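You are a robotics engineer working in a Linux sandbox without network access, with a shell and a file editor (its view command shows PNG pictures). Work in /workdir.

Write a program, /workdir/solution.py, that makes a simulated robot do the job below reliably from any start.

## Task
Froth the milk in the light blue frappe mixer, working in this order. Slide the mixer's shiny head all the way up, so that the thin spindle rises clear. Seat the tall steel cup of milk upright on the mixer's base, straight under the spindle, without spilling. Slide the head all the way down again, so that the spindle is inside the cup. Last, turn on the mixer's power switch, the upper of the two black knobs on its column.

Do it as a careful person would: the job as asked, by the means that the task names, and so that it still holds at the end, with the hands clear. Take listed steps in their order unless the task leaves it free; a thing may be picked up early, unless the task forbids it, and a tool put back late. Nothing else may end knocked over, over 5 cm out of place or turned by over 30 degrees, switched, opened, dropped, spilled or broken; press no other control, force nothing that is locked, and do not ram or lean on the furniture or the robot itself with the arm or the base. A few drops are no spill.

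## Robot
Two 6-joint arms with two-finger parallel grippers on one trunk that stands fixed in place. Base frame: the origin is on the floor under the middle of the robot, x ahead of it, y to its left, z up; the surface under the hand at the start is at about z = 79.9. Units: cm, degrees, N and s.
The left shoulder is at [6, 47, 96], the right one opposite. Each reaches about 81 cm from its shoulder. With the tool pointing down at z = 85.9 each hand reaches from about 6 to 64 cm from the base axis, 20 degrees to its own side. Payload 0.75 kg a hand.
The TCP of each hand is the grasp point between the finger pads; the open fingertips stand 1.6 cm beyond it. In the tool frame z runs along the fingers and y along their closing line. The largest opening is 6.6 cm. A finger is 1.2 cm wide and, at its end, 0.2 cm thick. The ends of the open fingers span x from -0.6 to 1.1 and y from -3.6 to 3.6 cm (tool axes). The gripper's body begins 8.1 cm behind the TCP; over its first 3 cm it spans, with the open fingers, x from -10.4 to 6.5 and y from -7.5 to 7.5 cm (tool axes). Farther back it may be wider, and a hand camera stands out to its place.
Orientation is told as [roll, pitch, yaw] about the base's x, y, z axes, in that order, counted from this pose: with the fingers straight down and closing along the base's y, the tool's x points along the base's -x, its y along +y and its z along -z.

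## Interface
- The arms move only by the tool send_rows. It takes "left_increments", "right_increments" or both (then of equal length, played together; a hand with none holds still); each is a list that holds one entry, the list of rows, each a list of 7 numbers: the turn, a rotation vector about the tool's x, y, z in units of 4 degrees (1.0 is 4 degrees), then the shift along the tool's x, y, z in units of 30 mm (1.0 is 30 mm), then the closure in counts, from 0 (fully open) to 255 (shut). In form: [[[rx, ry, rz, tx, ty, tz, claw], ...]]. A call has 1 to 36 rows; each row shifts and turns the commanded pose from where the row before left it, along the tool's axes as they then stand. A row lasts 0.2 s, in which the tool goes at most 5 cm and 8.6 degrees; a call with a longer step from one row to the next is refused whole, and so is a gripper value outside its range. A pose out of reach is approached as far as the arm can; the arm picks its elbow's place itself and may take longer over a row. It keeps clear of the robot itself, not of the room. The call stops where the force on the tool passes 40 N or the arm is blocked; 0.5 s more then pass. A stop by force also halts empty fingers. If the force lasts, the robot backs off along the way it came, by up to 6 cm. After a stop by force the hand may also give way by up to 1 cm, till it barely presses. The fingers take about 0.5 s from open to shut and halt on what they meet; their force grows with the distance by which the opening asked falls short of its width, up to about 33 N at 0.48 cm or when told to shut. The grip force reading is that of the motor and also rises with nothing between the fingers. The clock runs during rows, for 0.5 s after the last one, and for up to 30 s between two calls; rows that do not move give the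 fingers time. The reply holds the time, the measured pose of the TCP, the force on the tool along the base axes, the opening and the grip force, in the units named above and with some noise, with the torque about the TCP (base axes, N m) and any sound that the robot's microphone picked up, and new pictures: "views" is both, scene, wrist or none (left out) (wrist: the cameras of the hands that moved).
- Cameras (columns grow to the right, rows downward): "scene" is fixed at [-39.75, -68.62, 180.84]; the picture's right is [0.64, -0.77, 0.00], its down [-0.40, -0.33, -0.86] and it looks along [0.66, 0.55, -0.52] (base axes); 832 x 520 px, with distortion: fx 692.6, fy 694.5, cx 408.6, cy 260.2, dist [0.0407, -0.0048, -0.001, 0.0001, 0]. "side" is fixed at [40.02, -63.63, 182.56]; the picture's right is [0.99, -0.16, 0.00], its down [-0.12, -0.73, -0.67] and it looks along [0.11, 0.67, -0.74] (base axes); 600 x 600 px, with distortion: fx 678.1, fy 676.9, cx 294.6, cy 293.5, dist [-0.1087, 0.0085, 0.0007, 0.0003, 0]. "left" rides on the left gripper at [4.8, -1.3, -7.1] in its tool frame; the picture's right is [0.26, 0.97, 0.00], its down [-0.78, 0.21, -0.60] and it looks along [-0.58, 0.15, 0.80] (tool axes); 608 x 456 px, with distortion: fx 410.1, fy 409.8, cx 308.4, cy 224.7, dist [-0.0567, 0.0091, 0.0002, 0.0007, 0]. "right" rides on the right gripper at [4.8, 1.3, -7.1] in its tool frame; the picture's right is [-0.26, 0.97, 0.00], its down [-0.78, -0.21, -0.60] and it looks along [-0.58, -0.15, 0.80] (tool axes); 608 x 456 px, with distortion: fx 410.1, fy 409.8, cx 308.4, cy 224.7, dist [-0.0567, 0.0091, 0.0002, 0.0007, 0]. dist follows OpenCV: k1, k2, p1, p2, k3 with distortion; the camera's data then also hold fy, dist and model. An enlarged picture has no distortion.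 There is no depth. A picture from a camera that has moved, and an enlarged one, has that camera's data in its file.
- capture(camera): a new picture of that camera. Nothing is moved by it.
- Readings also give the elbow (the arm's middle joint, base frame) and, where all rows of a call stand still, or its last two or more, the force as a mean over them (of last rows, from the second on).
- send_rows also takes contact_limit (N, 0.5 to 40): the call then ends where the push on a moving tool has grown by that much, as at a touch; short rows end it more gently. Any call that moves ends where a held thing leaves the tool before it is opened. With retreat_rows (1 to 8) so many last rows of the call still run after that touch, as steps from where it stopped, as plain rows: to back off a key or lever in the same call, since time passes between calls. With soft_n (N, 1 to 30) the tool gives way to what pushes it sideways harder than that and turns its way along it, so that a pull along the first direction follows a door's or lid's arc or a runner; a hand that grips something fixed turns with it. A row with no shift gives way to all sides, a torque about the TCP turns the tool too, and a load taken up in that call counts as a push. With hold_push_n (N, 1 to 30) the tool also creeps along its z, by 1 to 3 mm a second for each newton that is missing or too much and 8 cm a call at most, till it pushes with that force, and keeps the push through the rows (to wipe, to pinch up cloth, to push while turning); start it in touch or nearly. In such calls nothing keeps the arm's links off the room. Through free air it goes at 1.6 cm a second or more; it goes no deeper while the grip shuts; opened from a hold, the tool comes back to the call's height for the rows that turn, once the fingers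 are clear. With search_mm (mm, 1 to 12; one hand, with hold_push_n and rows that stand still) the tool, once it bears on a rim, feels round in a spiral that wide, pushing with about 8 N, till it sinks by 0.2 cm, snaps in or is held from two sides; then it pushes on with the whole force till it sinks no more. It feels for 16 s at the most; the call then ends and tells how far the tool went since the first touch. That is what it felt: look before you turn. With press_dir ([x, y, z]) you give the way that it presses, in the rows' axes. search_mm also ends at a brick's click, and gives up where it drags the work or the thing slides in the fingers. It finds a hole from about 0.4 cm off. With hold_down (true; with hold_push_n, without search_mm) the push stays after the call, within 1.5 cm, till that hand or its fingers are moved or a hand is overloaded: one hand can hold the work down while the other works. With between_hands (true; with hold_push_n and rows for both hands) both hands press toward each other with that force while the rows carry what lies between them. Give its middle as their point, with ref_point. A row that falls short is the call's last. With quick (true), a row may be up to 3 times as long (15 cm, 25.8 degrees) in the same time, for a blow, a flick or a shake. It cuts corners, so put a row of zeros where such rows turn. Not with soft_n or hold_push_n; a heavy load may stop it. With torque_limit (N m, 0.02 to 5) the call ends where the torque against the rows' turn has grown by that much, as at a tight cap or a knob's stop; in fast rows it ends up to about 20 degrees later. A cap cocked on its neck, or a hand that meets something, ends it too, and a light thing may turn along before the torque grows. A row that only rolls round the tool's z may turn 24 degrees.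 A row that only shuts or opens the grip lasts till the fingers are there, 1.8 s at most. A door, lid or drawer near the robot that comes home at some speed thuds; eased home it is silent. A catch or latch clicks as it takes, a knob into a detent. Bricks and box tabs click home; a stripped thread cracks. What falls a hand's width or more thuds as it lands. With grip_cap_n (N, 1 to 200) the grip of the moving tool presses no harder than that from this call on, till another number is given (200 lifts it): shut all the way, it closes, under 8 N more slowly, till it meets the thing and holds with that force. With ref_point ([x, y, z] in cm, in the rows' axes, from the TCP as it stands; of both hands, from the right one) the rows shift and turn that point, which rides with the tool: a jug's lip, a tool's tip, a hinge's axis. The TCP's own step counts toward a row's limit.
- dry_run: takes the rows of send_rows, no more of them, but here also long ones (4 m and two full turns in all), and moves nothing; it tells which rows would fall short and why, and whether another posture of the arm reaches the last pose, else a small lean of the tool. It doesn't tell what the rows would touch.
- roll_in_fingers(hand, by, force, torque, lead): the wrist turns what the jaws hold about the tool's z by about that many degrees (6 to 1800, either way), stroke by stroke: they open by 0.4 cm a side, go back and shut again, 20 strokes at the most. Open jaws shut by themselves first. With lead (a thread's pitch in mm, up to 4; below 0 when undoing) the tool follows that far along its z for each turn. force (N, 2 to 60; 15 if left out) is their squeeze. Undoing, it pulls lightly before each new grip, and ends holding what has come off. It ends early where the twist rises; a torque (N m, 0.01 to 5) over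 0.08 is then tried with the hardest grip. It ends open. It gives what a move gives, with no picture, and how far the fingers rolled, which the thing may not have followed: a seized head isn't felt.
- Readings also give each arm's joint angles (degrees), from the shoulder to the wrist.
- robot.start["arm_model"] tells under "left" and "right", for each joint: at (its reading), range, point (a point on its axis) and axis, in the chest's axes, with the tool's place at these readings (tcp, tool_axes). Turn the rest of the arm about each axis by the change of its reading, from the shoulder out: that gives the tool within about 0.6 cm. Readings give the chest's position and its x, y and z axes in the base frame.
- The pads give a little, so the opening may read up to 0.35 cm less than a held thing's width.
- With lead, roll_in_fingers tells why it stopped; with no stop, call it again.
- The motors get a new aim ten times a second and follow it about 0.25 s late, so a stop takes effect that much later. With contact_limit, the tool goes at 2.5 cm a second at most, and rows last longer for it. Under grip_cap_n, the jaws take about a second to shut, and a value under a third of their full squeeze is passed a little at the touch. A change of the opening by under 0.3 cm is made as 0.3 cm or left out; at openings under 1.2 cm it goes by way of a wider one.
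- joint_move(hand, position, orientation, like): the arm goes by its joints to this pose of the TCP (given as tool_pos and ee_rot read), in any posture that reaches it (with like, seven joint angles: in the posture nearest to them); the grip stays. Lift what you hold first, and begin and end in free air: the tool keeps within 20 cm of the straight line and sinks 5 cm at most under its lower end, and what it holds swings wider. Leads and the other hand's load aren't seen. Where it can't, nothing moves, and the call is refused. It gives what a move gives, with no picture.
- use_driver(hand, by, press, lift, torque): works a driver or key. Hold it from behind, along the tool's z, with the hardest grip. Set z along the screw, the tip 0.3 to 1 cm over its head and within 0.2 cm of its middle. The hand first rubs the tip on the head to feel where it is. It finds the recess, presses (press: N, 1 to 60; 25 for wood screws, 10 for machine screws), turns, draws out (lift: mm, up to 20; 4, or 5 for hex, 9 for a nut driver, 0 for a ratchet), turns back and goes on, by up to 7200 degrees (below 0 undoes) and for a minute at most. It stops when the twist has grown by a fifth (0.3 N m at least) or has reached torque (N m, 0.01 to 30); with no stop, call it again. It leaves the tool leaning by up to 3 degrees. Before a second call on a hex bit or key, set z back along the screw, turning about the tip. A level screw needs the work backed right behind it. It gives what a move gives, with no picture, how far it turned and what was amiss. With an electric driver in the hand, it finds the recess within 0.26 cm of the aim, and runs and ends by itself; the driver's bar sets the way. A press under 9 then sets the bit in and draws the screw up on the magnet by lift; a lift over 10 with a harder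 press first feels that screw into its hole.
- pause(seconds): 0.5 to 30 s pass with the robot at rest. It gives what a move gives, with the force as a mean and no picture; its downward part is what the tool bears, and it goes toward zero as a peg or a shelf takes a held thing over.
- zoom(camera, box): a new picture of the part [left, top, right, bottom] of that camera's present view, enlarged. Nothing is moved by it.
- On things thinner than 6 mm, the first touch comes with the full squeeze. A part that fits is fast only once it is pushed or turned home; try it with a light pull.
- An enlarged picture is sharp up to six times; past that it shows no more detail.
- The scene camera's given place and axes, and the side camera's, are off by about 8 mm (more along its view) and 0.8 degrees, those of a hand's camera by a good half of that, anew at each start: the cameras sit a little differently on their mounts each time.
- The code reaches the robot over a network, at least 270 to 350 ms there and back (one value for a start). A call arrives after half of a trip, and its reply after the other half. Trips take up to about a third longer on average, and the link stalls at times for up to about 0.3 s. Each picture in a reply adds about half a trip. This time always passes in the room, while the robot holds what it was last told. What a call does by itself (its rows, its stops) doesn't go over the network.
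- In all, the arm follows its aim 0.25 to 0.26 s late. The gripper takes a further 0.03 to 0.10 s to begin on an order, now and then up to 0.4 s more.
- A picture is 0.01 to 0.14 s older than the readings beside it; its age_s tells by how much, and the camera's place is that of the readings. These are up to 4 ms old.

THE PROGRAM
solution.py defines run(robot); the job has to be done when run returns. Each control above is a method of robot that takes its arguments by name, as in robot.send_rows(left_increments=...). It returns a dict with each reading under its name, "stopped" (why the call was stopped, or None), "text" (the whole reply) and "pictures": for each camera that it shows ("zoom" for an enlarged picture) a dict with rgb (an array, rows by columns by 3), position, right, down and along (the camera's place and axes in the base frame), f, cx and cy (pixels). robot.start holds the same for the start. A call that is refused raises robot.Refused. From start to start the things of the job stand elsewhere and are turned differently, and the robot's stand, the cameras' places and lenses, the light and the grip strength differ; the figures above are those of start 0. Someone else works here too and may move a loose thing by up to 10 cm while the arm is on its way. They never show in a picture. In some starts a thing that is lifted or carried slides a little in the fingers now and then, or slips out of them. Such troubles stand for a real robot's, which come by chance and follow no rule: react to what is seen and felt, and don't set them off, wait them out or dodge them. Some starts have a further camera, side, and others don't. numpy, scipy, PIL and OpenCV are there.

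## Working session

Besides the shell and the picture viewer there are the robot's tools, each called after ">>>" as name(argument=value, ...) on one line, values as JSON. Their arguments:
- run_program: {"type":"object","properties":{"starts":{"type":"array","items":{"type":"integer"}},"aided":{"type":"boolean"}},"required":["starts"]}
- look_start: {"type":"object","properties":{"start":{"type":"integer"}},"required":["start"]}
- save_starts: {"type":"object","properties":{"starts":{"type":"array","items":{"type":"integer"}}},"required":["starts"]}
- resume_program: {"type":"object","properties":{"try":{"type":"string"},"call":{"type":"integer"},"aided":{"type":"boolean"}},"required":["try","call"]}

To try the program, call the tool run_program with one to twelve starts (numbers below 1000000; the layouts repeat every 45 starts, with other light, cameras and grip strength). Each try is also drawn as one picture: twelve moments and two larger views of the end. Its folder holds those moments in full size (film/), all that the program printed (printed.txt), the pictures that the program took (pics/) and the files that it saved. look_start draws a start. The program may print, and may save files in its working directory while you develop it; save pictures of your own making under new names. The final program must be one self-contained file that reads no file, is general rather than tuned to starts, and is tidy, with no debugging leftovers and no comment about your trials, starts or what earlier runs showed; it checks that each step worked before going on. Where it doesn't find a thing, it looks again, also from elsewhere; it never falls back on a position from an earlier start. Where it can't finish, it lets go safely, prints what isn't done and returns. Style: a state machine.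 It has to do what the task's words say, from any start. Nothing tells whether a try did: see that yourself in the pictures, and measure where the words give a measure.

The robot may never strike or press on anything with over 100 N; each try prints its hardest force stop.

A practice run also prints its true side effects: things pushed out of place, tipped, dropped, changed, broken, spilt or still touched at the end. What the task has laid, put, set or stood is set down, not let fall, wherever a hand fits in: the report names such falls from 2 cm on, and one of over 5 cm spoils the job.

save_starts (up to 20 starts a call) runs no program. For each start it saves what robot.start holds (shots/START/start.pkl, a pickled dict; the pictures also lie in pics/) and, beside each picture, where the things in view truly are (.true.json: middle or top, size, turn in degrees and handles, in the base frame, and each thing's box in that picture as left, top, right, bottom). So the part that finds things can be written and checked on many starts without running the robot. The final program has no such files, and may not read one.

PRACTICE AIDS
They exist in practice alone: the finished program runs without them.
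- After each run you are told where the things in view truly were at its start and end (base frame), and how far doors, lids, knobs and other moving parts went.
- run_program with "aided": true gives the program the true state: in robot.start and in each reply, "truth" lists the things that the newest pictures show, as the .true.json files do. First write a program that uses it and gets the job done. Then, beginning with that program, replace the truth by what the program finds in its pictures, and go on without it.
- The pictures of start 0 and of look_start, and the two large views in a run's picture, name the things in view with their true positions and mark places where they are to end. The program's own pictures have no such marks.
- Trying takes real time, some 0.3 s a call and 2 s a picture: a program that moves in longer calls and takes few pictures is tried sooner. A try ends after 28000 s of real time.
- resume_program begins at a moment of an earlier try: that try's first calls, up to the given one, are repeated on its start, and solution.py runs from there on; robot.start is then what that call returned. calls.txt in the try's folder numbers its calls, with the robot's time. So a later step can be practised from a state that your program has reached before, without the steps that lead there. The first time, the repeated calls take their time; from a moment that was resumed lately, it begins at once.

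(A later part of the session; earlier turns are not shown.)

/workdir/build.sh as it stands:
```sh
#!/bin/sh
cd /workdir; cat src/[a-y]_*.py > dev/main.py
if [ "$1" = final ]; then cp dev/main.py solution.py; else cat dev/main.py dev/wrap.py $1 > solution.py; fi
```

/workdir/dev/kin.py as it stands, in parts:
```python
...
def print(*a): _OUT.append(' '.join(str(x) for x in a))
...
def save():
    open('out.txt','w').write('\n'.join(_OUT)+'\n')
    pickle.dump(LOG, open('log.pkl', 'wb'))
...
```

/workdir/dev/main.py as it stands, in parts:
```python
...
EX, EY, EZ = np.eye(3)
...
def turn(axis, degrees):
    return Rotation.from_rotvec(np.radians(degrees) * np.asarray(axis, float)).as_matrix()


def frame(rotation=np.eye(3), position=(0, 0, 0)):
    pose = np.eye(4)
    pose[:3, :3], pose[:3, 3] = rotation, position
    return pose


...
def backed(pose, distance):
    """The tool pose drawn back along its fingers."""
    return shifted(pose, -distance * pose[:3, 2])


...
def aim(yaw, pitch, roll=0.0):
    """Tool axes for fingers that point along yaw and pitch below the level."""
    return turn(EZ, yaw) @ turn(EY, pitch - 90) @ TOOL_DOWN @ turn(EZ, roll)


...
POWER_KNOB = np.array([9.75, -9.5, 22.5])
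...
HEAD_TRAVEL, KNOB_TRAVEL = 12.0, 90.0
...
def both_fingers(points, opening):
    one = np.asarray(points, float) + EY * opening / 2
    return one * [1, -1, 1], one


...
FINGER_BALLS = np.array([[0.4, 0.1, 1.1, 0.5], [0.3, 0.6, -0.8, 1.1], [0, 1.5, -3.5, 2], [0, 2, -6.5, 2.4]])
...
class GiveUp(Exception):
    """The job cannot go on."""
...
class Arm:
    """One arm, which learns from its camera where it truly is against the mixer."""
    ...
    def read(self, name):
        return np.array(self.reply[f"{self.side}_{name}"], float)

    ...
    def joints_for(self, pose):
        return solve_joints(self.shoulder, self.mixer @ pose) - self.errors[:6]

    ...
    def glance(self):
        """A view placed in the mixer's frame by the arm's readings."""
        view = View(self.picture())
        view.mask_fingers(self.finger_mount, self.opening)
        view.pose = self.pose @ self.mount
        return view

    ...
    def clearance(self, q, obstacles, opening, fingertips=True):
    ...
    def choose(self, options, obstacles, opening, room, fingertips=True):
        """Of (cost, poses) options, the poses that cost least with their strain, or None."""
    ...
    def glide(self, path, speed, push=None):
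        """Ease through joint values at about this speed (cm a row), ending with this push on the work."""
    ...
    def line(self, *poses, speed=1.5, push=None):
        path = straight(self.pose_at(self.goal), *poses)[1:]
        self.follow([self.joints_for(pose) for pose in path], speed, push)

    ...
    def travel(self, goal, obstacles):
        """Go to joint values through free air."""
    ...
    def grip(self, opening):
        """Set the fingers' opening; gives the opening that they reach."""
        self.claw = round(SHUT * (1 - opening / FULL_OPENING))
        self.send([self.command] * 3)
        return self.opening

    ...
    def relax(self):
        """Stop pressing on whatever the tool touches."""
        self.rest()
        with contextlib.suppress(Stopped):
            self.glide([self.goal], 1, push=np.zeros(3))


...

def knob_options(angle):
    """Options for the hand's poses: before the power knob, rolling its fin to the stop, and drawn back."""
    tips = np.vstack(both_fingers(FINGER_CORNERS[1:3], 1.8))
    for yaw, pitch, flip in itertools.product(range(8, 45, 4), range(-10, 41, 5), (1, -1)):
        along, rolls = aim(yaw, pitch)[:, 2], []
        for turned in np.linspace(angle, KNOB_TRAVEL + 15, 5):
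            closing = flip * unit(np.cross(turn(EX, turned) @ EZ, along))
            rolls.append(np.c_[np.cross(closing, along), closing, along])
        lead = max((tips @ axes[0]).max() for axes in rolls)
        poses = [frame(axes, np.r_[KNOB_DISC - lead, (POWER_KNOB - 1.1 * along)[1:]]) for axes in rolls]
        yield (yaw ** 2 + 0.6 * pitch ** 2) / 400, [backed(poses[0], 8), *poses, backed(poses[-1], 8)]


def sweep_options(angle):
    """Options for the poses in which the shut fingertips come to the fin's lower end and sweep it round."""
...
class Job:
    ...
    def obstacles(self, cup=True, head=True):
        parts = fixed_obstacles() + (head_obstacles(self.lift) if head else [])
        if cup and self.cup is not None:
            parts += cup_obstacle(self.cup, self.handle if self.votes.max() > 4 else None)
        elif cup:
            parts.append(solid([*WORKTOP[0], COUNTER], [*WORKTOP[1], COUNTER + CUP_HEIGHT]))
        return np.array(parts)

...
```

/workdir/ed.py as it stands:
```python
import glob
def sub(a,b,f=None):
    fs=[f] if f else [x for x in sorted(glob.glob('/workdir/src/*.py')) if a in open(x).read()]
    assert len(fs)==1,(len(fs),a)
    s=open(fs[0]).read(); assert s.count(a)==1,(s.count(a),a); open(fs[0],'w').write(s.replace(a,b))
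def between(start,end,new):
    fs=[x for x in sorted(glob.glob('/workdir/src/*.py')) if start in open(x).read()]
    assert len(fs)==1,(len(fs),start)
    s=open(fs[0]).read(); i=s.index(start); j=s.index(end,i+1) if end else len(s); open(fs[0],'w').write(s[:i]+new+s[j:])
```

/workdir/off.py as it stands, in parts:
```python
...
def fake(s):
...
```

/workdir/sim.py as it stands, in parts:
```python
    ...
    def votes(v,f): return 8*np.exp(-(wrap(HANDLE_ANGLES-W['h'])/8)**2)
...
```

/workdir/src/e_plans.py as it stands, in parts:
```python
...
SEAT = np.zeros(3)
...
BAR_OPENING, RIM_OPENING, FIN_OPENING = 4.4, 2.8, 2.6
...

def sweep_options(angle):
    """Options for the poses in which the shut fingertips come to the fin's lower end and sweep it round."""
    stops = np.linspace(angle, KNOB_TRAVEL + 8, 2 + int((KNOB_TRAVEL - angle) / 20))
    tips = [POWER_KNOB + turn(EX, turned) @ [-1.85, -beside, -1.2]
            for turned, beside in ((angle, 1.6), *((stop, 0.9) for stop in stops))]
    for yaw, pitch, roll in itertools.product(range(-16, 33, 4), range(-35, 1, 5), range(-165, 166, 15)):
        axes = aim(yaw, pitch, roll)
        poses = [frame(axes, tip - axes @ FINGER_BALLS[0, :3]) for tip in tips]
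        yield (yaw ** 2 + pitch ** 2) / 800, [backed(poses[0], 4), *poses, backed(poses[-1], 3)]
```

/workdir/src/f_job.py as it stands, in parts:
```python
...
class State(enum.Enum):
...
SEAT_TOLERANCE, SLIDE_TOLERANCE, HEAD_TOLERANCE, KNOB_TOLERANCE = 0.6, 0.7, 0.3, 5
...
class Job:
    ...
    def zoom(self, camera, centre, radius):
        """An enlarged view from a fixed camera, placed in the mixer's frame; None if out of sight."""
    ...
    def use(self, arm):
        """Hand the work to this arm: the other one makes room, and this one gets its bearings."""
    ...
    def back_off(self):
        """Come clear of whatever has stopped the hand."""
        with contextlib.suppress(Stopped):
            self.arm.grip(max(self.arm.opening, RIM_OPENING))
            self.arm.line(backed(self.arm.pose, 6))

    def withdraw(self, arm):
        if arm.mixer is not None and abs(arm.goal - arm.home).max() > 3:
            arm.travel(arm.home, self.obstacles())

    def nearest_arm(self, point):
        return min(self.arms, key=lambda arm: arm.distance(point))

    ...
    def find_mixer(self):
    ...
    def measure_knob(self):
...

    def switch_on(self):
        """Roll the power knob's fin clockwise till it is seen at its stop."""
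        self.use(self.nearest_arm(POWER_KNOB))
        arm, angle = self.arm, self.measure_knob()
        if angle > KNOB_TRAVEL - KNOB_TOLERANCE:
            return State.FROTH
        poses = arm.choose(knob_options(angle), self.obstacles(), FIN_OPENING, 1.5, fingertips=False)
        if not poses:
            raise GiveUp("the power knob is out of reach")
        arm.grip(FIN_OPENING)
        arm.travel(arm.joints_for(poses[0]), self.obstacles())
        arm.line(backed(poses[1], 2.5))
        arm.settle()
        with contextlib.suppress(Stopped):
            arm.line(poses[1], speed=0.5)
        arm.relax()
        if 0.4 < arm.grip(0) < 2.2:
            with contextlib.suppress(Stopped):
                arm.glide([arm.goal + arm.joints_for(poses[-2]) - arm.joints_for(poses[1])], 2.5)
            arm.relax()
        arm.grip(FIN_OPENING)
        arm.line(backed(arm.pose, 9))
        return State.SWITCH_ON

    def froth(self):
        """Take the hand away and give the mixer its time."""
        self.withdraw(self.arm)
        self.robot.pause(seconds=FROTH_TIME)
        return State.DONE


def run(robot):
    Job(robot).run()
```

```bash
cd /workdir && python3 - <<'E'
from ed import *
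s=open('src/e_plans.py').read()
s=s[:s.index('def sweep_options')]+'''def sweep_options(angle):
    """Options for the poses in which one fingertip comes to the fin's lower end and sweeps it onward."""
    stops = np.linspace(angle, KNOB_TRAVEL if angle > 30 else 55, 4)
    tips = [POWER_KNOB + turn(EX, turned) @ [-1.85, -beside, -1.2]
            for turned, beside in zip([angle, *stops], [1.6] + [0.9] * 4)]
    fingertip = both_fingers(FINGER_BALLS[0, :3], FIN_OPENING)[1]
    for yaw, pitch, roll in itertools.product(range(-15, 34, 3), range(-30, 1, 3), range(48, 113, 8)):
        axes = aim(yaw, pitch, roll)
        poses = [frame(axes, tip - axes @ fingertip) for tip in tips]
        yield (yaw ** 2 + pitch ** 2) / 800, [backed(poses[0], 5), *poses, backed(poses[-2], 5)]


'''
open('src/e_plans.py','w').write(s)
E
./build.sh; cat > kn7.py <<'E'
import os; os.environ['OMP_NUM_THREADS']=os.environ['OPENBLAS_NUM_THREADS']='1'
from off import *
import time
j=fake(int(sys.argv[1])); j.cup=SEAT; j.votes[:]=0; j.votes[int(sys.argv[2])//3]=9; a=j.arms[0]; ob=j.obstacles(); print(a.root)
names=['counter','wall','left','right','base','column','panel','speed','power','spindle','h1','h2','h3','carr','handle','cup','cuph']
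for ang in (0,50):
  R=[];t=time.time()
  for (y,p,r),(c,P) in zip(itertools.product(range(-15, 34, 3), range(-30, 1, 3), range(48, 113, 8)),sweep_options(ang)):
    Q=np.array([a.joints_for(x) for x in P])
    if Q[:,2].min()<26 or Q[:,1].max()>69: continue
    g=[a.clearance(q,ob,FIN_OPENING,False) for q in Q]
    R.append((min(g),y,p,r,np.array(g),Q))
  R.sort(key=lambda r:-r[0]); print(time.time()-t)
  for g,y,p,r,G,Q in R[:6]:
    who=[names[np.argmin([a.clearance(q,o[None],FIN_OPENING,False) for o in ob])] for q in Q[[0,1,-2,-1]]]
    print(y,p,r,G.round(1),Q[1].round(),Q[:,2].min().round(),who)
E
python3 kn7.py 1008 330;python3 kn7.py 63 330
```

```text
[-53.79  33.46  12.2 ]
0.46987485885620117
-9 -18 80 [2.  0.7 0.4 0.5 0.5 0.4 1.2] [-38.  67.  32. 127.  45. -44.] 32.0 ['cup', 'h1', 'h2', 'cup']
-12 -21 88 [1.4 0.3 0.1 0.3 0.3 0.3 0.8] [-37.  67.  35. 136.  45. -46.] 35.0 ['cup', 'h1', 'speed', 'cup']
-6 -12 72 [2.2 0.8 0.4 0.4 0.3 0.1 0.9] [-39.  67.  28. 114.  44. -39.] 28.0 ['handle', 'h1', 'h1', 'handle']
-6 -15 80 [2.3 0.6 0.1 0.2 0.1 0.  1.8] [-39.  69.  27. 118.  45. -35.] 27.0 ['h1', 'h1', 'h1', 'handle']
-9 -15 80 [ 1.9  0.3 -0.   0.1  0.1  0.   1.2] [-38.  65.  35. 124.  43. -42.] 35.0 ['h1', 'h1', 'h1', 'handle']
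-6 -12 64 [ 1.8  1.5  1.   0.8  0.4 -0.1  0.6] [-40.  67.  27. 113.  43. -46.] 27.0 ['handle', 'h1', 'h2', 'handle']
0.5596868991851807
-6 -21 80 [0.5 0.5 0.4 0.4 0.4 0.2 0.8] [-38.  69.  33. 130.  50. -47.] 33.0 ['cup', 'speed', 'h2', 'cup']
-3 -15 72 [ 2.   1.3  0.7  0.5  0.3 -0.   1.1] [-39.  68.  31. 118.  48. -44.] 31.0 ['cup', 'h1', 'h1', 'handle']
-6 -18 80 [ 1.1  0.8  0.5  0.4  0.2 -0.1  0.9] [-38.  66.  36. 127.  49. -45.] 36.0 ['cup', 'speed', 'h1', 'h2']
-3 -15 64 [ 1.9  1.1  0.6  0.3  0.1 -0.1  0.9] [-39.  68.  29. 118.  48. -51.] 29.0 ['cup', 'h2', 'h2', 'handle']
-9 -24 88 [-0.2  0.   0.   0.   0.   0.   0.4] [-36.  68.  35. 138.  50. -47.] 35.0 ['cup', 'speed', 'speed', 'cup']
-3 -12 64 [ 1.6  1.   0.6  0.3  0.1 -0.2  0.3] [-39.  66.  32. 114.  47. -48.] 32.0 ['handle', 'h2', 'handle', 'handle']
[-53.79  33.46  12.4 ]
0.47751927375793457
-9 -18 80 [2.  0.7 0.4 0.5 0.5 0.4 1.2] [-38.  67.  32. 128.  45. -45.] 32.0 ['cup', 'h1', 'h2', 'cup']
-12 -21 88 [1.4 0.3 0.1 0.3 0.3 0.3 0.8] [-37.  67.  35. 136.  45. -46.] 35.0 ['cup', 'h1', 'speed', 'cup']
-6 -12 72 [2.2 0.8 0.4 0.4 0.3 0.1 0.9] [-39.  67.  28. 114.  44. -39.] 28.0 ['handle', 'h1', 'h1', 'handle']
-6 -15 80 [2.3 0.6 0.1 0.2 0.1 0.  1.8] [-39.  69.  27. 118.  45. -35.] 27.0 ['h1', 'h1', 'h1', 'handle']
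-9 -15 80 [ 1.9  0.3 -0.   0.1  0.1  0.   1.2] [-38.  65.  35. 124.  44. -42.] 35.0 ['h1', 'h1', 'h1', 'handle']
-6 -12 64 [ 1.8  1.5  1.   0.8  0.4 -0.1  0.6] [-40.  68.  27. 113.  44. -46.] 27.0 ['handle', 'h1', 'h2', 'handle']
0.5472760200500488
-6 -21 80 [0.5 0.5 0.4 0.4 0.4 0.2 0.8] [-38.  69.  33. 131.  50. -47.] 33.0 ['cup', 'speed', 'h2', 'cup']
-3 -15 72 [ 2.   1.3  0.7  0.5  0.3 -0.   1.1] [-39.  68.  31. 119.  48. -44.] 31.0 ['cup', 'h1', 'h1', 'handle']
-6 -18 80 [ 1.1  0.8  0.5  0.4  0.2 -0.1  0.9] [-38.  66.  36. 128.  49. -45.] 36.0 ['cup', 'speed', 'h1', 'h2']
-3 -15 64 [ 1.9  1.1  0.6  0.3  0.1 -0.1  0.9] [-39.  68.  30. 118.  48. -51.] 30.0 ['cup', 'h2', 'h2', 'handle']
-9 -24 88 [-0.2  0.   0.   0.   0.   0.   0.4] [-36.  69.  35. 138.  51. -47.] 35.0 ['cup', 'speed', 'speed', 'cup']
-3 -12 64 [ 1.6  1.   0.6  0.3  0.1 -0.2  0.3] [-39.  66.  32. 114.  47. -49.] 32.0 ['handle', 'h2', 'handle', 'handle']
```

```bash
cd /workdir && python3 - <<'E'
from ed import *
between('''    def switch_on(self):''','''    def froth(self):''','''    def switch_on(self):
        """Turn the power knob clockwise till it is seen at its stop."""
        self.use(self.nearest_arm(POWER_KNOB))
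        arm, angle = self.arm, self.measure_knob()
        if angle > KNOB_TRAVEL - KNOB_TOLERANCE:
            return State.FROTH
        for options, work in ((roll_options, self.roll_fin), (sweep_options, self.sweep_fin)):
            poses = arm.choose(options(angle), self.obstacles(), FIN_OPENING, 1.5, fingertips=False)
            if poses:
                arm.grip(FIN_OPENING)
                arm.travel(arm.joints_for(poses[0]), self.obstacles())
                arm.line(backed(poses[1], 2.5))
                arm.settle()
                with contextlib.suppress(Stopped):
                    arm.line(poses[1], speed=0.5)
                with contextlib.suppress(Stopped):
                    work(poses[1:-1])
                arm.relax()
                arm.grip(FIN_OPENING)
                arm.line(backed(arm.pose, norm((poses[-1] - poses[-2])[:3, 3])))
                return State.SWITCH_ON
        raise GiveUp("the power knob is out of reach")

    def roll_fin(self, poses):
        arm = self.arm
        arm.relax()
        if 0.4 < arm.grip(0) < 2.2:
            arm.glide([arm.goal + arm.joints_for(poses[-1]) - arm.joints_for(poses[0])], 2.5)

    def sweep_fin(self, poses):
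        for pose in poses:
            self.arm.line(pose, speed=0.5)
            self.arm.settle(0.12)

''')
sub("def knob_options(","def roll_options(")
sub("backed(poses[-1], 8)]\n\n\ndef sweep","backed(poses[-1], 9)]\n\n\ndef sweep")
E
grep -n "def froth" -B3 -A3 src/f_job.py; cat ed.py
cat > dev/tk.py <<'E'
def body(job):
    job.find_mixer(); job.cup=SEAT; job.votes[110]=9
    old=Arm.settle
    def settle(a,*k):
        old(a,*k); 
        if 'side' in job.cameras: job.zoom('side',POWER_KNOB-5*EX,13)
        else: job.zoom('scene',POWER_KNOB-5*EX,13)
        v=a.glance()
    Arm.settle=settle
    for k in range(4):
        try:
            if job.switch_on() is State.FROTH: break
        except Stopped: job.back_off()
    job.withdraw(job.arm)
E
./build.sh dev/tk.py
```

```text
426-            self.arm.line(pose, speed=0.5)
427-            self.arm.settle(0.12)
428-
429:    def froth(self):
430-        """Take the hand away and give the mixer its time."""
431-        self.withdraw(self.arm)
432-        self.robot.pause(seconds=FROTH_TIME)
import glob
def sub(a,b,f=None):
    fs=[f] if f else [x for x in sorted(glob.glob('/workdir/src/*.py')) if a in open(x).read()]
    assert len(fs)==1,(len(fs),a)
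    s=open(fs[0]).read(); assert s.count(a)==1,(s.count(a),a); open(fs[0],'w').write(s.replace(a,b))
def between(start,end,new):
    fs=[x for x in sorted(glob.glob('/workdir/src/*.py')) if start in open(x).read()]
    assert len(fs)==1,(len(fs),start)
    s=open(fs[0]).read(); i=s.index(start); j=s.index(end,i+1) if end else len(s); open(fs[0],'w').write(s[:i]+new+s[j:])
```

>>> run_program(starts=[1008,63], aided=true)

```text
start 1008: the program ran to its end; ended at 271 s after 149 calls; force stops 10, the hardest at 40 N; side effects: none; picture: runs/040_start1008/film.png
truly, at the start (base frame, cm): mixer head middle [64.3, 20.3, 107.6], slid to 12.0 (shut 0.0, open 12.0); tall mixer cup middle [65.5, 37.1, 86.5], turned 135.0 degrees; mixer cup stand top [63.4, 20.2, 83.8], turned -83.0 degrees; power switch of the frappe mixer middle [73.3, 11.8, 106.2], turned to 0.0 degrees (shut 0.0, open 90.0); juicer cover middle [45.3, 74.2, 118.2], turned to 0.0 degrees (shut 0.0, open 95.0); sparkling water key middle [58.1, -23.7, 115.2], slid to -0.0 (shut 0.0, open 0.4); power switch of the cream whipper middle [63.1, -53.8, 100.8], turned to 90.0 degrees (shut 0.0, open 90.0); cream key middle [65.3, -66.7, 109.2], slid to -0.0 (shut 0.0, open 0.4); still water key middle [56.9, -13.8, 115.2], slid to -0.0 (shut 0.0, open 0.4); cream well lid middle [72.2, -59.3, 122.3], turned to -0.0 degrees (shut 0.0, open 88.0)
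truly, at the end (base frame, cm): mixer head middle [64.3, 20.3, 107.6], slid to 12.0 (shut 0.0, open 12.0); tall mixer cup middle [65.5, 37.1, 86.5], turned 135.0 degrees; mixer cup stand top [63.4, 20.2, 83.8], turned -83.0 degrees; power switch of the frappe mixer middle [73.3, 11.8, 106.2], turned to 45.0 degrees (shut 0.0, open 90.0); juicer cover middle [45.3, 74.2, 118.2], turned to 0.0 degrees (shut 0.0, open 95.0); sparkling water key middle [58.1, -23.7, 115.2], slid to -0.0 (shut 0.0, open 0.4); power switch of the cream whipper middle [63.1, -53.8, 100.8], turned to 90.0 degrees (shut 0.0, open 90.0); cream key middle [65.3, -66.7, 109.2], slid to -0.0 (shut 0.0, open 0.4); still water key middle [56.9, -13.8, 115.2], slid to -0.0 (shut 0.0, open 0.4); cream well lid middle [72.2, -59.3, 122.3], turned to -0.0 degrees (shut 0.0, open 88.0)
truly, parts that move: mixer head slides from 0 (shut) to 120 (open) mm: 120 at the start, 120 to 120 on the way, 120 at the end; power switch of the frappe mixer turns from 0 (shut) to 90 (open) degrees: 0 at the start, 0 to 45 on the way, 45 at the end; juicer cover turns from 0 (shut) to 95 (open) degrees: 0 at the start, 0 to 0 on the way, 0 at the end; sparkling water key slides from 0 (shut) to 4 (open) mm: -0 at the start, -0 to -0 on the way, -0 at the end; power switch of the cream whipper turns from 0 (shut) to 90 (open) degrees: 90 at the start, 90 to 90 on the way, 90 at the end; cream key slides from 0 (shut) to 4 (open) mm: -0 at the start, -0 to -0 on the way, -0 at the end; still water key slides from 0 (shut) to 4 (open) mm: -0 at the start, -0 to -0 on the way, -0 at the end; cream well lid turns from 0 (shut) to 88 (open) degrees: -0 at the start, -0 to -0 on the way, -0 at the end
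[0, 0, 0, 0, 0, 0, 0, 0, 0] stops 10

start 63: the program ran to its end; ended at 248 s after 129 calls; force stops 3, the hardest at 40 N; side effects: none; picture: runs/040_start63/film.png
truly, at the start (base frame, cm): mixer head middle [64.3, 20.3, 107.5], slid to 12.0 (shut 0.0, open 12.0); tall mixer cup middle [65.5, 37.1, 86.3], turned 135.0 degrees; mixer cup stand top [63.4, 20.2, 83.6], turned -83.0 degrees; power switch of the frappe mixer middle [73.3, 11.8, 106.1], turned to 0.0 degrees (shut 0.0, open 90.0); power switch of the orange juicer middle [46.2, 60.4, 132.6], turned to 90.0 degrees (shut 0.0, open 90.0); juicer cover middle [45.3, 74.2, 118.1], turned to 0.0 degrees (shut 0.0, open 95.0); right squeezing drum middle [56.0, 68.7, 119.6], turned to -0.0 degrees (shut 0.0, open 360.0); sparkling water key middle [58.1, -23.7, 115.1], slid to -0.0 (shut 0.0, open 0.4); power switch of the cream whipper middle [63.1, -53.8, 100.6], turned to 90.0 degrees (shut 0.0, open 90.0); cream key middle [65.3, -66.7, 109.1], slid to -0.0 (shut 0.0, open 0.4); still water key middle [56.9, -13.8, 115.1], slid to -0.0 (shut 0.0, open 0.4); cream well lid middle [72.2, -59.3, 122.1], turned to -0.0 degrees (shut 0.0, open 88.0)
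truly, at the end (base frame, cm): mixer head middle [64.3, 20.3, 107.5], slid to 12.0 (shut 0.0, open 12.0); tall mixer cup middle [65.5, 37.1, 86.3], turned 135.0 degrees; mixer cup stand top [63.4, 20.2, 83.6], turned -83.0 degrees; power switch of the frappe mixer middle [73.3, 11.8, 106.1], turned to 79.4 degrees (shut 0.0, open 90.0); power switch of the orange juicer middle [46.2, 60.4, 132.6], turned to 90.0 degrees (shut 0.0, open 90.0); juicer cover middle [45.3, 74.2, 118.1], turned to 0.0 degrees (shut 0.0, open 95.0); right squeezing drum middle [56.0, 68.7, 119.6], turned to -0.0 degrees (shut 0.0, open 360.0); sparkling water key middle [58.1, -23.7, 115.1], slid to -0.0 (shut 0.0, open 0.4); power switch of the cream whipper middle [63.1, -53.8, 100.6], turned to 90.0 degrees (shut 0.0, open 90.0); cream key middle [65.3, -66.7, 109.1], slid to -0.0 (shut 0.0, open 0.4); still water key middle [56.9, -13.8, 115.1], slid to -0.0 (shut 0.0, open 0.4); cream well lid middle [72.2, -59.3, 122.1], turned to -0.0 degrees (shut 0.0, open 88.0)
truly, parts that move: mixer head slides from 0 (shut) to 120 (open) mm: 120 at the start, 120 to 120 on the way, 120 at the end; power switch of the frappe mixer turns from 0 (shut) to 90 (open) degrees: 0 at the start, 0 to 79.5 on the way, 79.4 at the end; power switch of the orange juicer turns from 0 (shut) to 90 (open) degrees: 90 at the start, 90 to 90 on the way, 90 at the end; juicer cover turns from 0 (shut) to 95 (open) degrees: 0 at the start, 0 to 0 on the way, 0 at the end; right squeezing drum turns from 0 (shut) to 360 (open) degrees: -0 at the start, -0 to -0 on the way, -0 at the end; sparkling water key slides from 0 (shut) to 4 (open) mm: -0 at the start, -0 to -0 on the way, -0 at the end; power switch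 of the cream whipper turns from 0 (shut) to 90 (open) degrees: 90 at the start, 90 to 90 on the way, 90 at the end; cream key slides from 0 (shut) to 4 (open) mm: -0 at the start, -0 to -0 on the way, -0 at the end
[0, 0, 0, 0, 0, 0, 0, 0, 0] stops 3
```

```bash
cd /workdir && sed 's/ C\[[^]]*\] t[^ ]* h[-0-9]*//; s/ H0.0//; s/ H-0.0//' runs/040_start1008/out.txt | awk '/== FIND_MIXER/{f=1} f' | cut -c1-170 | head -90; ls runs/040_start1008/pics | head -80 | grep png | tr '\n' ' '
```

```text
== FIND_MIXER -> RAISE_HEAD
20.7 l travel<look_at [-17.6 -10.8 26.5] e [0. -0. 0.1] F [-12 21 -12] w 6.59 q [-54 27 52 31 76 -57] K0.0
20.7 l learn_lag<travel [-17.6 -10.8 26.5] e [0. -0. 0.1] F [-12 21 -12] w 6.59 q [-54 27 52 31 76 -57] K0.0
look 5 l 5 dq [0.3 -0. 0.2 0.7 0.8 3. ] off [-0.11 0.03 0.23]
knob 154 0
23.5 l grip<switch_on [-17.6 -10.9 26.7] e [0.1 -0. 0.2] F [-15 21 -13] w 2.6 q [-54 27 51 31 77 -57] K0.0
33.4 l travel<switch_on [2.5 -10.8 18.3] e [0.1 0.1 0.2] F [-18 16 5] w 2.6 q [-41 55 58 134 55 -59] K0.0
33.4 l learn_lag<travel [2.5 -10.8 18.3] e [0.1 0.1 0.2] F [-18 16 5] w 2.6 q [-41 55 58 134 55 -59] K0.0
35.4 l line<switch_on [4.8 -11.3 19. ] e [0. -0.1 0.1] F [-25 18 3] w 2.6 q [-39 60 48 132 50 -55] K0.0
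39.9 l line<switch_on [7.3 -11.7 19.8] e [0.1 -0.1 0.1] F [-28 19 4] w 2.6 q [-38 66 34 128 44 -49] K0.0
41.6 l line<sweep_fin [7.3 -11.7 19.8] e [0.1 -0.1 0.1] F [-27 19 5] w 2.6 q [-38 66 34 128 44 -49] K0.0
43.2 l settle<sweep_fin [7.3 -11.4 19.6] e [0.1 0.3 -0.2] F [11 -8 2] w 2.6 q [-38 66 34 127 45 -48] K0.0
44.8 l settle<sweep_fin [7.2 -11.6 19.9] e [0. 0. 0.2] F [-27 19 4] w 2.6 q [-38 66 33 127 45 -48] K0.0
46.5 l settle<sweep_fin [7.2 -11.7 19.5] e [0.1 -0.1 -0.2] F [8 -7 2] w 2.6 q [-38 67 33 127 44 -48] K0.0
48.1 l settle<sweep_fin [7.2 -11.5 19.8] e [0. 0.1 0.1] F [8 -4 2] w 2.6 q [-38 67 33 128 45 -49] K0.0
51.1 l line<sweep_fin [6.9 -11.1 19.8] e [-0.3 -0.2 0.1] F [30 -22 -7] w 2.6 q [-38 64 39 130 46 -51] K0.0
52.9 l settle<sweep_fin [7.1 -11.1 19.7] e [-0.1 -0.2 -0.1] F [18 -15 -7] w 2.6 q [-38 64 39 130 45 -52] K0.0
54.5 l settle<sweep_fin [7.1 -11.1 19.6] e [-0.1 -0.2 -0.1] F [-5 2 -6] w 2.6 q [-38 64 39 130 45 -52] K0.0
56.1 l settle<sweep_fin [7.1 -11.1 19.7] e [-0.1 -0.2 -0.1] F [23 -18 -7] w 2.56 q [-38 64 39 130 45 -52] K0.1
57.8 l settle<sweep_fin [7.1 -11.1 19.7] e [-0.1 -0.2 -0. ] F [9 -10 -8] w 2.56 q [-38 64 39 130 45 -52] K0.2
59.5 l settle<sweep_fin [7. -11.1 20. ] e [-0.1 -0.2 0.3] F [-16 9 -6] w 2.53 q [-38 64 38 129 45 -52] K0.2
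62.1 l line<sweep_fin [6.9 -11.1 19.9] e [0. 0. 0.] F [6 -5 -1] w 2.6 q [-38 63 39 131 46 -53] K0.5 stopped in row 5 (left hand): the force on the tool passed its limit a
63.8 l relax<switch_on [6.9 -11.1 19.8] e [0. -0. -0.1] F [16 -14 -2] w 2.6 q [-38 63 40 131 46 -53] K0.4
65.2 l grip<switch_on [6.9 -11.1 19.8] e [0. -0. -0.1] F [17 -13 -3] w 2.6 q [-38 63 40 131 46 -53] K0.4
67.8 l line<switch_on [2.6 -9.9 17.8] e [0.4 0.4 -0.4] F [23 -18 -8] w 2.6 q [-40 55 61 135 57 -61] K0.5
== SWITCH_ON -> SWITCH_ON
75.0 l travel<look_at [-17.7 -10.9 26. ] e [-0.1 -0.1 -0.3] F [-14 20 -11] w 2.6 q [-54 27 53 31 75 -58] K0.5
75.0 l learn_lag<travel [-17.7 -10.9 26. ] e [-0.1 -0.1 -0.3] F [-14 20 -11] w 2.6 q [-54 27 53 31 75 -58] K0.5
76.6 l grip<look_at [-17.7 -10.9 26.1] e [-0. -0. -0.3] F [-14 20 -12] w 6.59 q [-54 27 53 31 76 -58] K0.5
look 6 l 6 dq [0.3 -0. 0.3 0.7 0.7 3. ] off [-0.01 -0.01 0.17]
knob 164 0
79.5 l grip<switch_on [-17.7 -10.9 26.1] e [-0. -0. -0.3] F [-3 2 1] w 2.6 q [-54 27 53 31 76 -58] K0.5
89.3 l travel<switch_on [2.6 -10.9 18.1] e [0.1 0. -0. ] F [-18 16 5] w 2.6 q [-41 56 58 134 56 -60] K0.5
89.3 l learn_lag<travel [2.6 -10.9 18.1] e [0.1 0. -0. ] F [-18 16 5] w 2.6 q [-41 56 58 134 56 -60] K0.5
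91.4 l line<switch_on [4.9 -11.4 18.9] e [0.1 -0.1 -0.1] F [-25 18 3] w 2.6 q [-39 60 48 132 50 -56] K0.5
95.8 l line<switch_on [7.2 -11.8 19.6] e [0.1 -0.1 -0.2] F [-28 19 5] w 2.6 q [-38 66 34 128 44 -49] K0.5
97.5 l line<sweep_fin [7.2 -11.8 19.5] e [0.1 -0.1 -0.2] F [-28 19 4] w 2.6 q [-38 66 34 128 44 -49] K0.5
99.1 l settle<sweep_fin [7.2 -11.5 19.8] e [0.1 0.1 0.1] F [-25 20 4] w 2.6 q [-38 66 34 128 45 -49] K0.5
100.8 l settle<sweep_fin [7.3 -11.5 19.7] e [0.1 0.1 0. ] F [-27 20 4] w 2.6 q [-38 67 33 128 45 -49] K0.5
102.5 l settle<sweep_fin [7.3 -11.6 19.7] e [0.1 0. -0. ] F [-2 2 2] w 2.6 q [-38 67 33 128 45 -49] K0.5
105.4 l line<sweep_fin [7. -11.2 19.2] e [-0.2 -0.2 -0.5] F [30 -23 -7] w 2.58 q [-38 64 39 130 46 -52] K0.5
107.1 l settle<sweep_fin [7. -11.1 19.4] e [-0.2 -0.2 -0.3] F [-2 0 -9] w 2.56 q [-38 64 39 131 46 -53] K0.5
108.7 l settle<sweep_fin [7. -11.2 20.2] e [-0.2 -0.3 0.5] F [-10 5 -9] w 2.56 q [-38 64 38 130 46 -52] K0.4
110.4 l settle<sweep_fin [7. -11.1 20.1] e [-0.2 -0.2 0.4] F [27 -24 -5] w 2.6 q [-38 64 39 130 46 -52] K0.4
112.0 l settle<sweep_fin [7. -11.1 20.1] e [-0.2 -0.2 0.3] F [27 -24 -4] w 2.62 q [-38 63 39 130 46 -52] K0.4
113.7 l settle<sweep_fin [7. -11.2 19.9] e [-0.1 -0.2 0.2] F [6 -9 -4] w 2.64 q [-38 63 39 130 45 -52] K0.5
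116.7 l line<sweep_fin [6.8 -11. 19.6] e [-0.4 -0.5 0.1] F [29 -26 -5] w 2.6 q [-38 62 41 131 46 -53] K1.2
118.3 l settle<sweep_fin [6.8 -11. 19.6] e [-0.4 -0.5 0.1] F [18 -22 -3] w 2.56 q [-38 62 42 131 46 -53] K1.2
119.9 l settle<sweep_fin [6.8 -11. 19.6] e [-0.4 -0.5 0.1] F [19 -25 -4] w 2.56 q [-38 62 42 131 46 -54] K1.2
121.6 l settle<sweep_fin [6.8 -11. 19.5] e [-0.4 -0.5 0.1] F [11 -24 -4] w 2.64 q [-38 62 42 131 46 -53] K1.2
123.3 l settle<sweep_fin [6.8 -11. 19.5] e [-0.4 -0.5 0.1] F [-14 -5 -2] w 2.62 q [-38 62 42 131 46 -54] K1.3
125.0 l settle<sweep_fin [6.8 -11. 19.5] e [-0.4 -0.5 0.1] F [4 -22 -4] w 2.62 q [-38 62 42 131 46 -54] K1.3
127.9 l line<sweep_fin [7.1 -10.2 19.1] e [-0. -0.2 -0.3] F [18 -30 -4] w 2.56 q [-37 62 44 132 46 -56] K36.5
129.7 l settle<sweep_fin [7.1 -10.2 19.1] e [-0. -0.1 -0.3] F [-12 -7 -4] w 2.56 q [-37 62 44 132 46 -56] K36.6
131.3 l settle<sweep_fin [7.1 -10.2 19.1] e [-0.1 -0.2 -0.3] F [3 -20 -6] w 2.6 q [-37 62 44 133 47 -56] K36.7
132.9 l settle<sweep_fin [7.1 -10.2 19.2] e [-0.1 -0.1 -0.3] F [-31 7 -6] w 2.62 q [-37 62 44 133 47 -56] K36.8
134.6 l settle<sweep_fin [7. -10.2 19.3] e [-0.1 -0.2 -0.2] F [-18 -5 -6] w 2.58 q [-37 62 44 133 47 -56] K38.0
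136.0 l settle<sweep_fin [7.1 -10.3 19.2] e [0. 0. 0.] F [15 -12 -1] w 2.6 q [-37 62 43 132 47 -55] K39.1 stopped in row 4 (left hand): the force on the tool passed its l
138.8 l line<sweep_fin [6.8 -10.2 18.8] e [0. 0. 0.] F [-1 0 -2] w 2.58 q [-37 61 46 133 47 -57] K39.1 stopped in row 5 (left hand): the force on the tool passed its limi
140.4 l relax<switch_on [6.8 -10.2 18.8] e [0. -0. 0.] F [-10 6 0] w 2.6 q [-37 61 46 133 47 -56] K39.1
141.9 l grip<switch_on [6.8 -10.2 18.8] e [0. -0. 0.] F [-10 5 0] w 2.6 q [-37 61 46 133 47 -56] K39.1
144.3 l line<switch_on [2.5 -9. 17.1] e [0.3 0.4 -0.3] F [21 -16 -8] w 2.6 q [-40 53 65 136 57 -64] K39.1
== SWITCH_ON -> SWITCH_ON
151.6 l travel<look_at [-17.8 -10.8 26. ] e [-0.1 -0. -0.4] F [-14 20 -11] w 2.6 q [-55 27 54 32 75 -58] K39.1
151.6 l learn_lag<travel [-17.8 -10.8 26. ] e [-0.1 -0. -0.4] F [-14 20 -11] w 2.6 q [-55 27 54 32 75 -58] K39.1
153.3 l grip<look_at [-17.7 -10.8 26. ] e [-0.1 -0. -0.3] F [-3 2 1] w 6.59 q [-54 27 53 32 76 -58] K39.1
look 7 l 7 dq [0.2 -0. 0.3 0.8 0.7 2.9] off [-0.04 -0. 0.17]
knob 147 38
156.2 l grip<switch_on [-17.7 -10.8 26.1] e [-0.1 0. -0.3] F [-5 3 0] w 2.6 q [-54 27 53 32 76 -58] K39.1
163.2 l travel<switch_on [2.9 -9.8 17.4] e [0.2 0.3 0.2] F [-16 15 4] w 2.6 q [-40 59 56 135 61 -60] K39.1
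163.2 l learn_lag<travel [2.9 -9.8 17.4] e [0.2 0.3 0.2] F [-16 15 4] w 2.6 q [-40 59 56 135 61 -60] K39.1
165.2 l line<switch_on [5.1 -10.4 18. ] e [0.2 -0. -0. ] F [-25 19 4] w 2.6 q [-39 63 46 133 55 -56] K39.1
169.9 l line<switch_on [7.4 -10.7 18.9] e [0.1 -0.1 -0. ] F [-27 18 5] w 2.6 q [-38 69 31 129 49 -49] K39.1
171.5 l line<sweep_fin [7.4 -10.7 18.9] e [0.2 -0.1 -0.1] F [-27 18 6] w 2.6 q [-38 69 31 129 48 -49] K39.1
173.1 l settle<sweep_fin [7.4 -10.5 19. ] e [0.1 0.1 0. ] F [3 -1 3] w 2.6 q [-38 70 31 129 49 -49] K39.1
174.7 l settle<sweep_fin [7.3 -10.4 18.6] e [0. 0.1 -0.3] F [-4 3 2] w 2.6 q [-38 69 32 130 50 -50] K39.1
176.4 l settle<sweep_fin [7.4 -10.7 18.6] e [0.1 -0.1 -0.3] F [5 -5 -1] w 2.6 q [-38 70 31 129 49 -49] K39.1
178.1 l settle<sweep_fin [7.2 -10.5 18.8] e [-0.1 0.1 -0.2] F [10 -7 -1] w 2.6 q [-38 70 31 130 50 -50] K39.1
179.7 l settle<sweep_fin [7.3 -10.8 19.1] e [0. -0.2 0.2] F [-1 1 1] w 2.6 q [-38 69 31 129 49 -49] K39.1
182.8 l line<sweep_fin [7.1 -10.4 19.5] e [-0.2 -0.4 0.1] F [31 -24 -8] w 2.58 q [-38 67 35 130 50 -51] K39.2
184.5 l settle<sweep_fin [7.1 -10.4 19.5] e [-0.2 -0.3 0.1] F [1 -2 -5] w 2.55 q [-38 67 35 131 50 -51] K39.7
186.1 l settle<sweep_fin [7.1 -10.3 19.4] e [-0.2 -0.3 0. ] F [30 -25 -7] w 2.58 q [-38 67 36 131 50 -51] K39.8
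187.8 l settle<sweep_fin [7.1 -10.3 19.4] e [-0.2 -0.3 0. ] F [28 -25 -8] w 2.58 q [-38 67 36 131 50 -52] K39.9
189.4 l settle<sweep_fin [7.1 -10.3 19.4] e [-0.2 -0.3 0. ] F [6 -11 -6] w 2.58 q [-38 67 36 131 50 -52] K39.9
191.0 l settle<sweep_fin [7.1 -10.3 19.4] e [-0.2 -0.3 0. ] F [-6 -2 -7] w 2.6 q [-38 66 36 131 50 -51] K39.9
193.6 l line<sweep_fin [7. -10.3 19.4] e [0. 0. 0.] F [-31 21 1] w 2.55 q [-38 66 37 131 50 -52] K40.0 stopped in row 4 (left hand): the force on the tool passed its limi
195.3 l relax<switch_on [7. -10.3 19.5] e [0. -0. 0.] F [-32 21 1] w 2.55 q [-38 66 37 131 50 -52] K40.1
196.7 l grip<switch_on [7. -10.3 19.5] e [0. -0. 0.] F [-32 22 2] w 2.55 q [-38 66 37 131 50 -52] K40.1
199.1 l line<switch_on [2.6 -9.5 17.2] e [0.4 0.3 -0.4] F [23 -18 -8] w 2.6 q [-41 58 58 134 61 -60] K40.3
== SWITCH_ON -> SWITCH_ON
000_left.png 000_right.png 000_scene.png 000_side.png 001_left.png 002_right.png 003_scene.png 004_side.png 006_left.png 009_left.png 011_left.png 014_left.png 017_left.png 023_zoom.png 024_left.png 033_zoom.png 034_left.png 043_zoom.png 044_left.png 053_left.png 059_zoom.png 060_left.png 068_zoom.png 069_left.png 077_zoom.png 078_left.png 087_zoom.png 088_left.png 096_zoom.png 097_left.png 107_left.png 112_zoom.png 113_left.png 122_zoom.png 123_left.png 131_zoom.png 132_left.png 141_left.png 147_zoom.png 148_left.png 
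```

```bash
cd /workdir && python3 - <<'E'
from PIL import Image
d='runs/040_start1008/pics/'
P=[('033_zoom','034_left'),('077_zoom','078_left'),('087_zoom','088_left'),('096_zoom','097_left')]
m=Image.new('RGB',(1600,400+300))
for k,(a,b) in enumerate(P):
    m.paste(Image.open(d+a+'.png').resize((400,400)),(k*400,0)); m.paste(Image.open(d+b+'.png').crop((150,100,500,362)).resize((400,300)),(k*400,400))
m.save('v/m.png')
E
```

```text
(no output)
```

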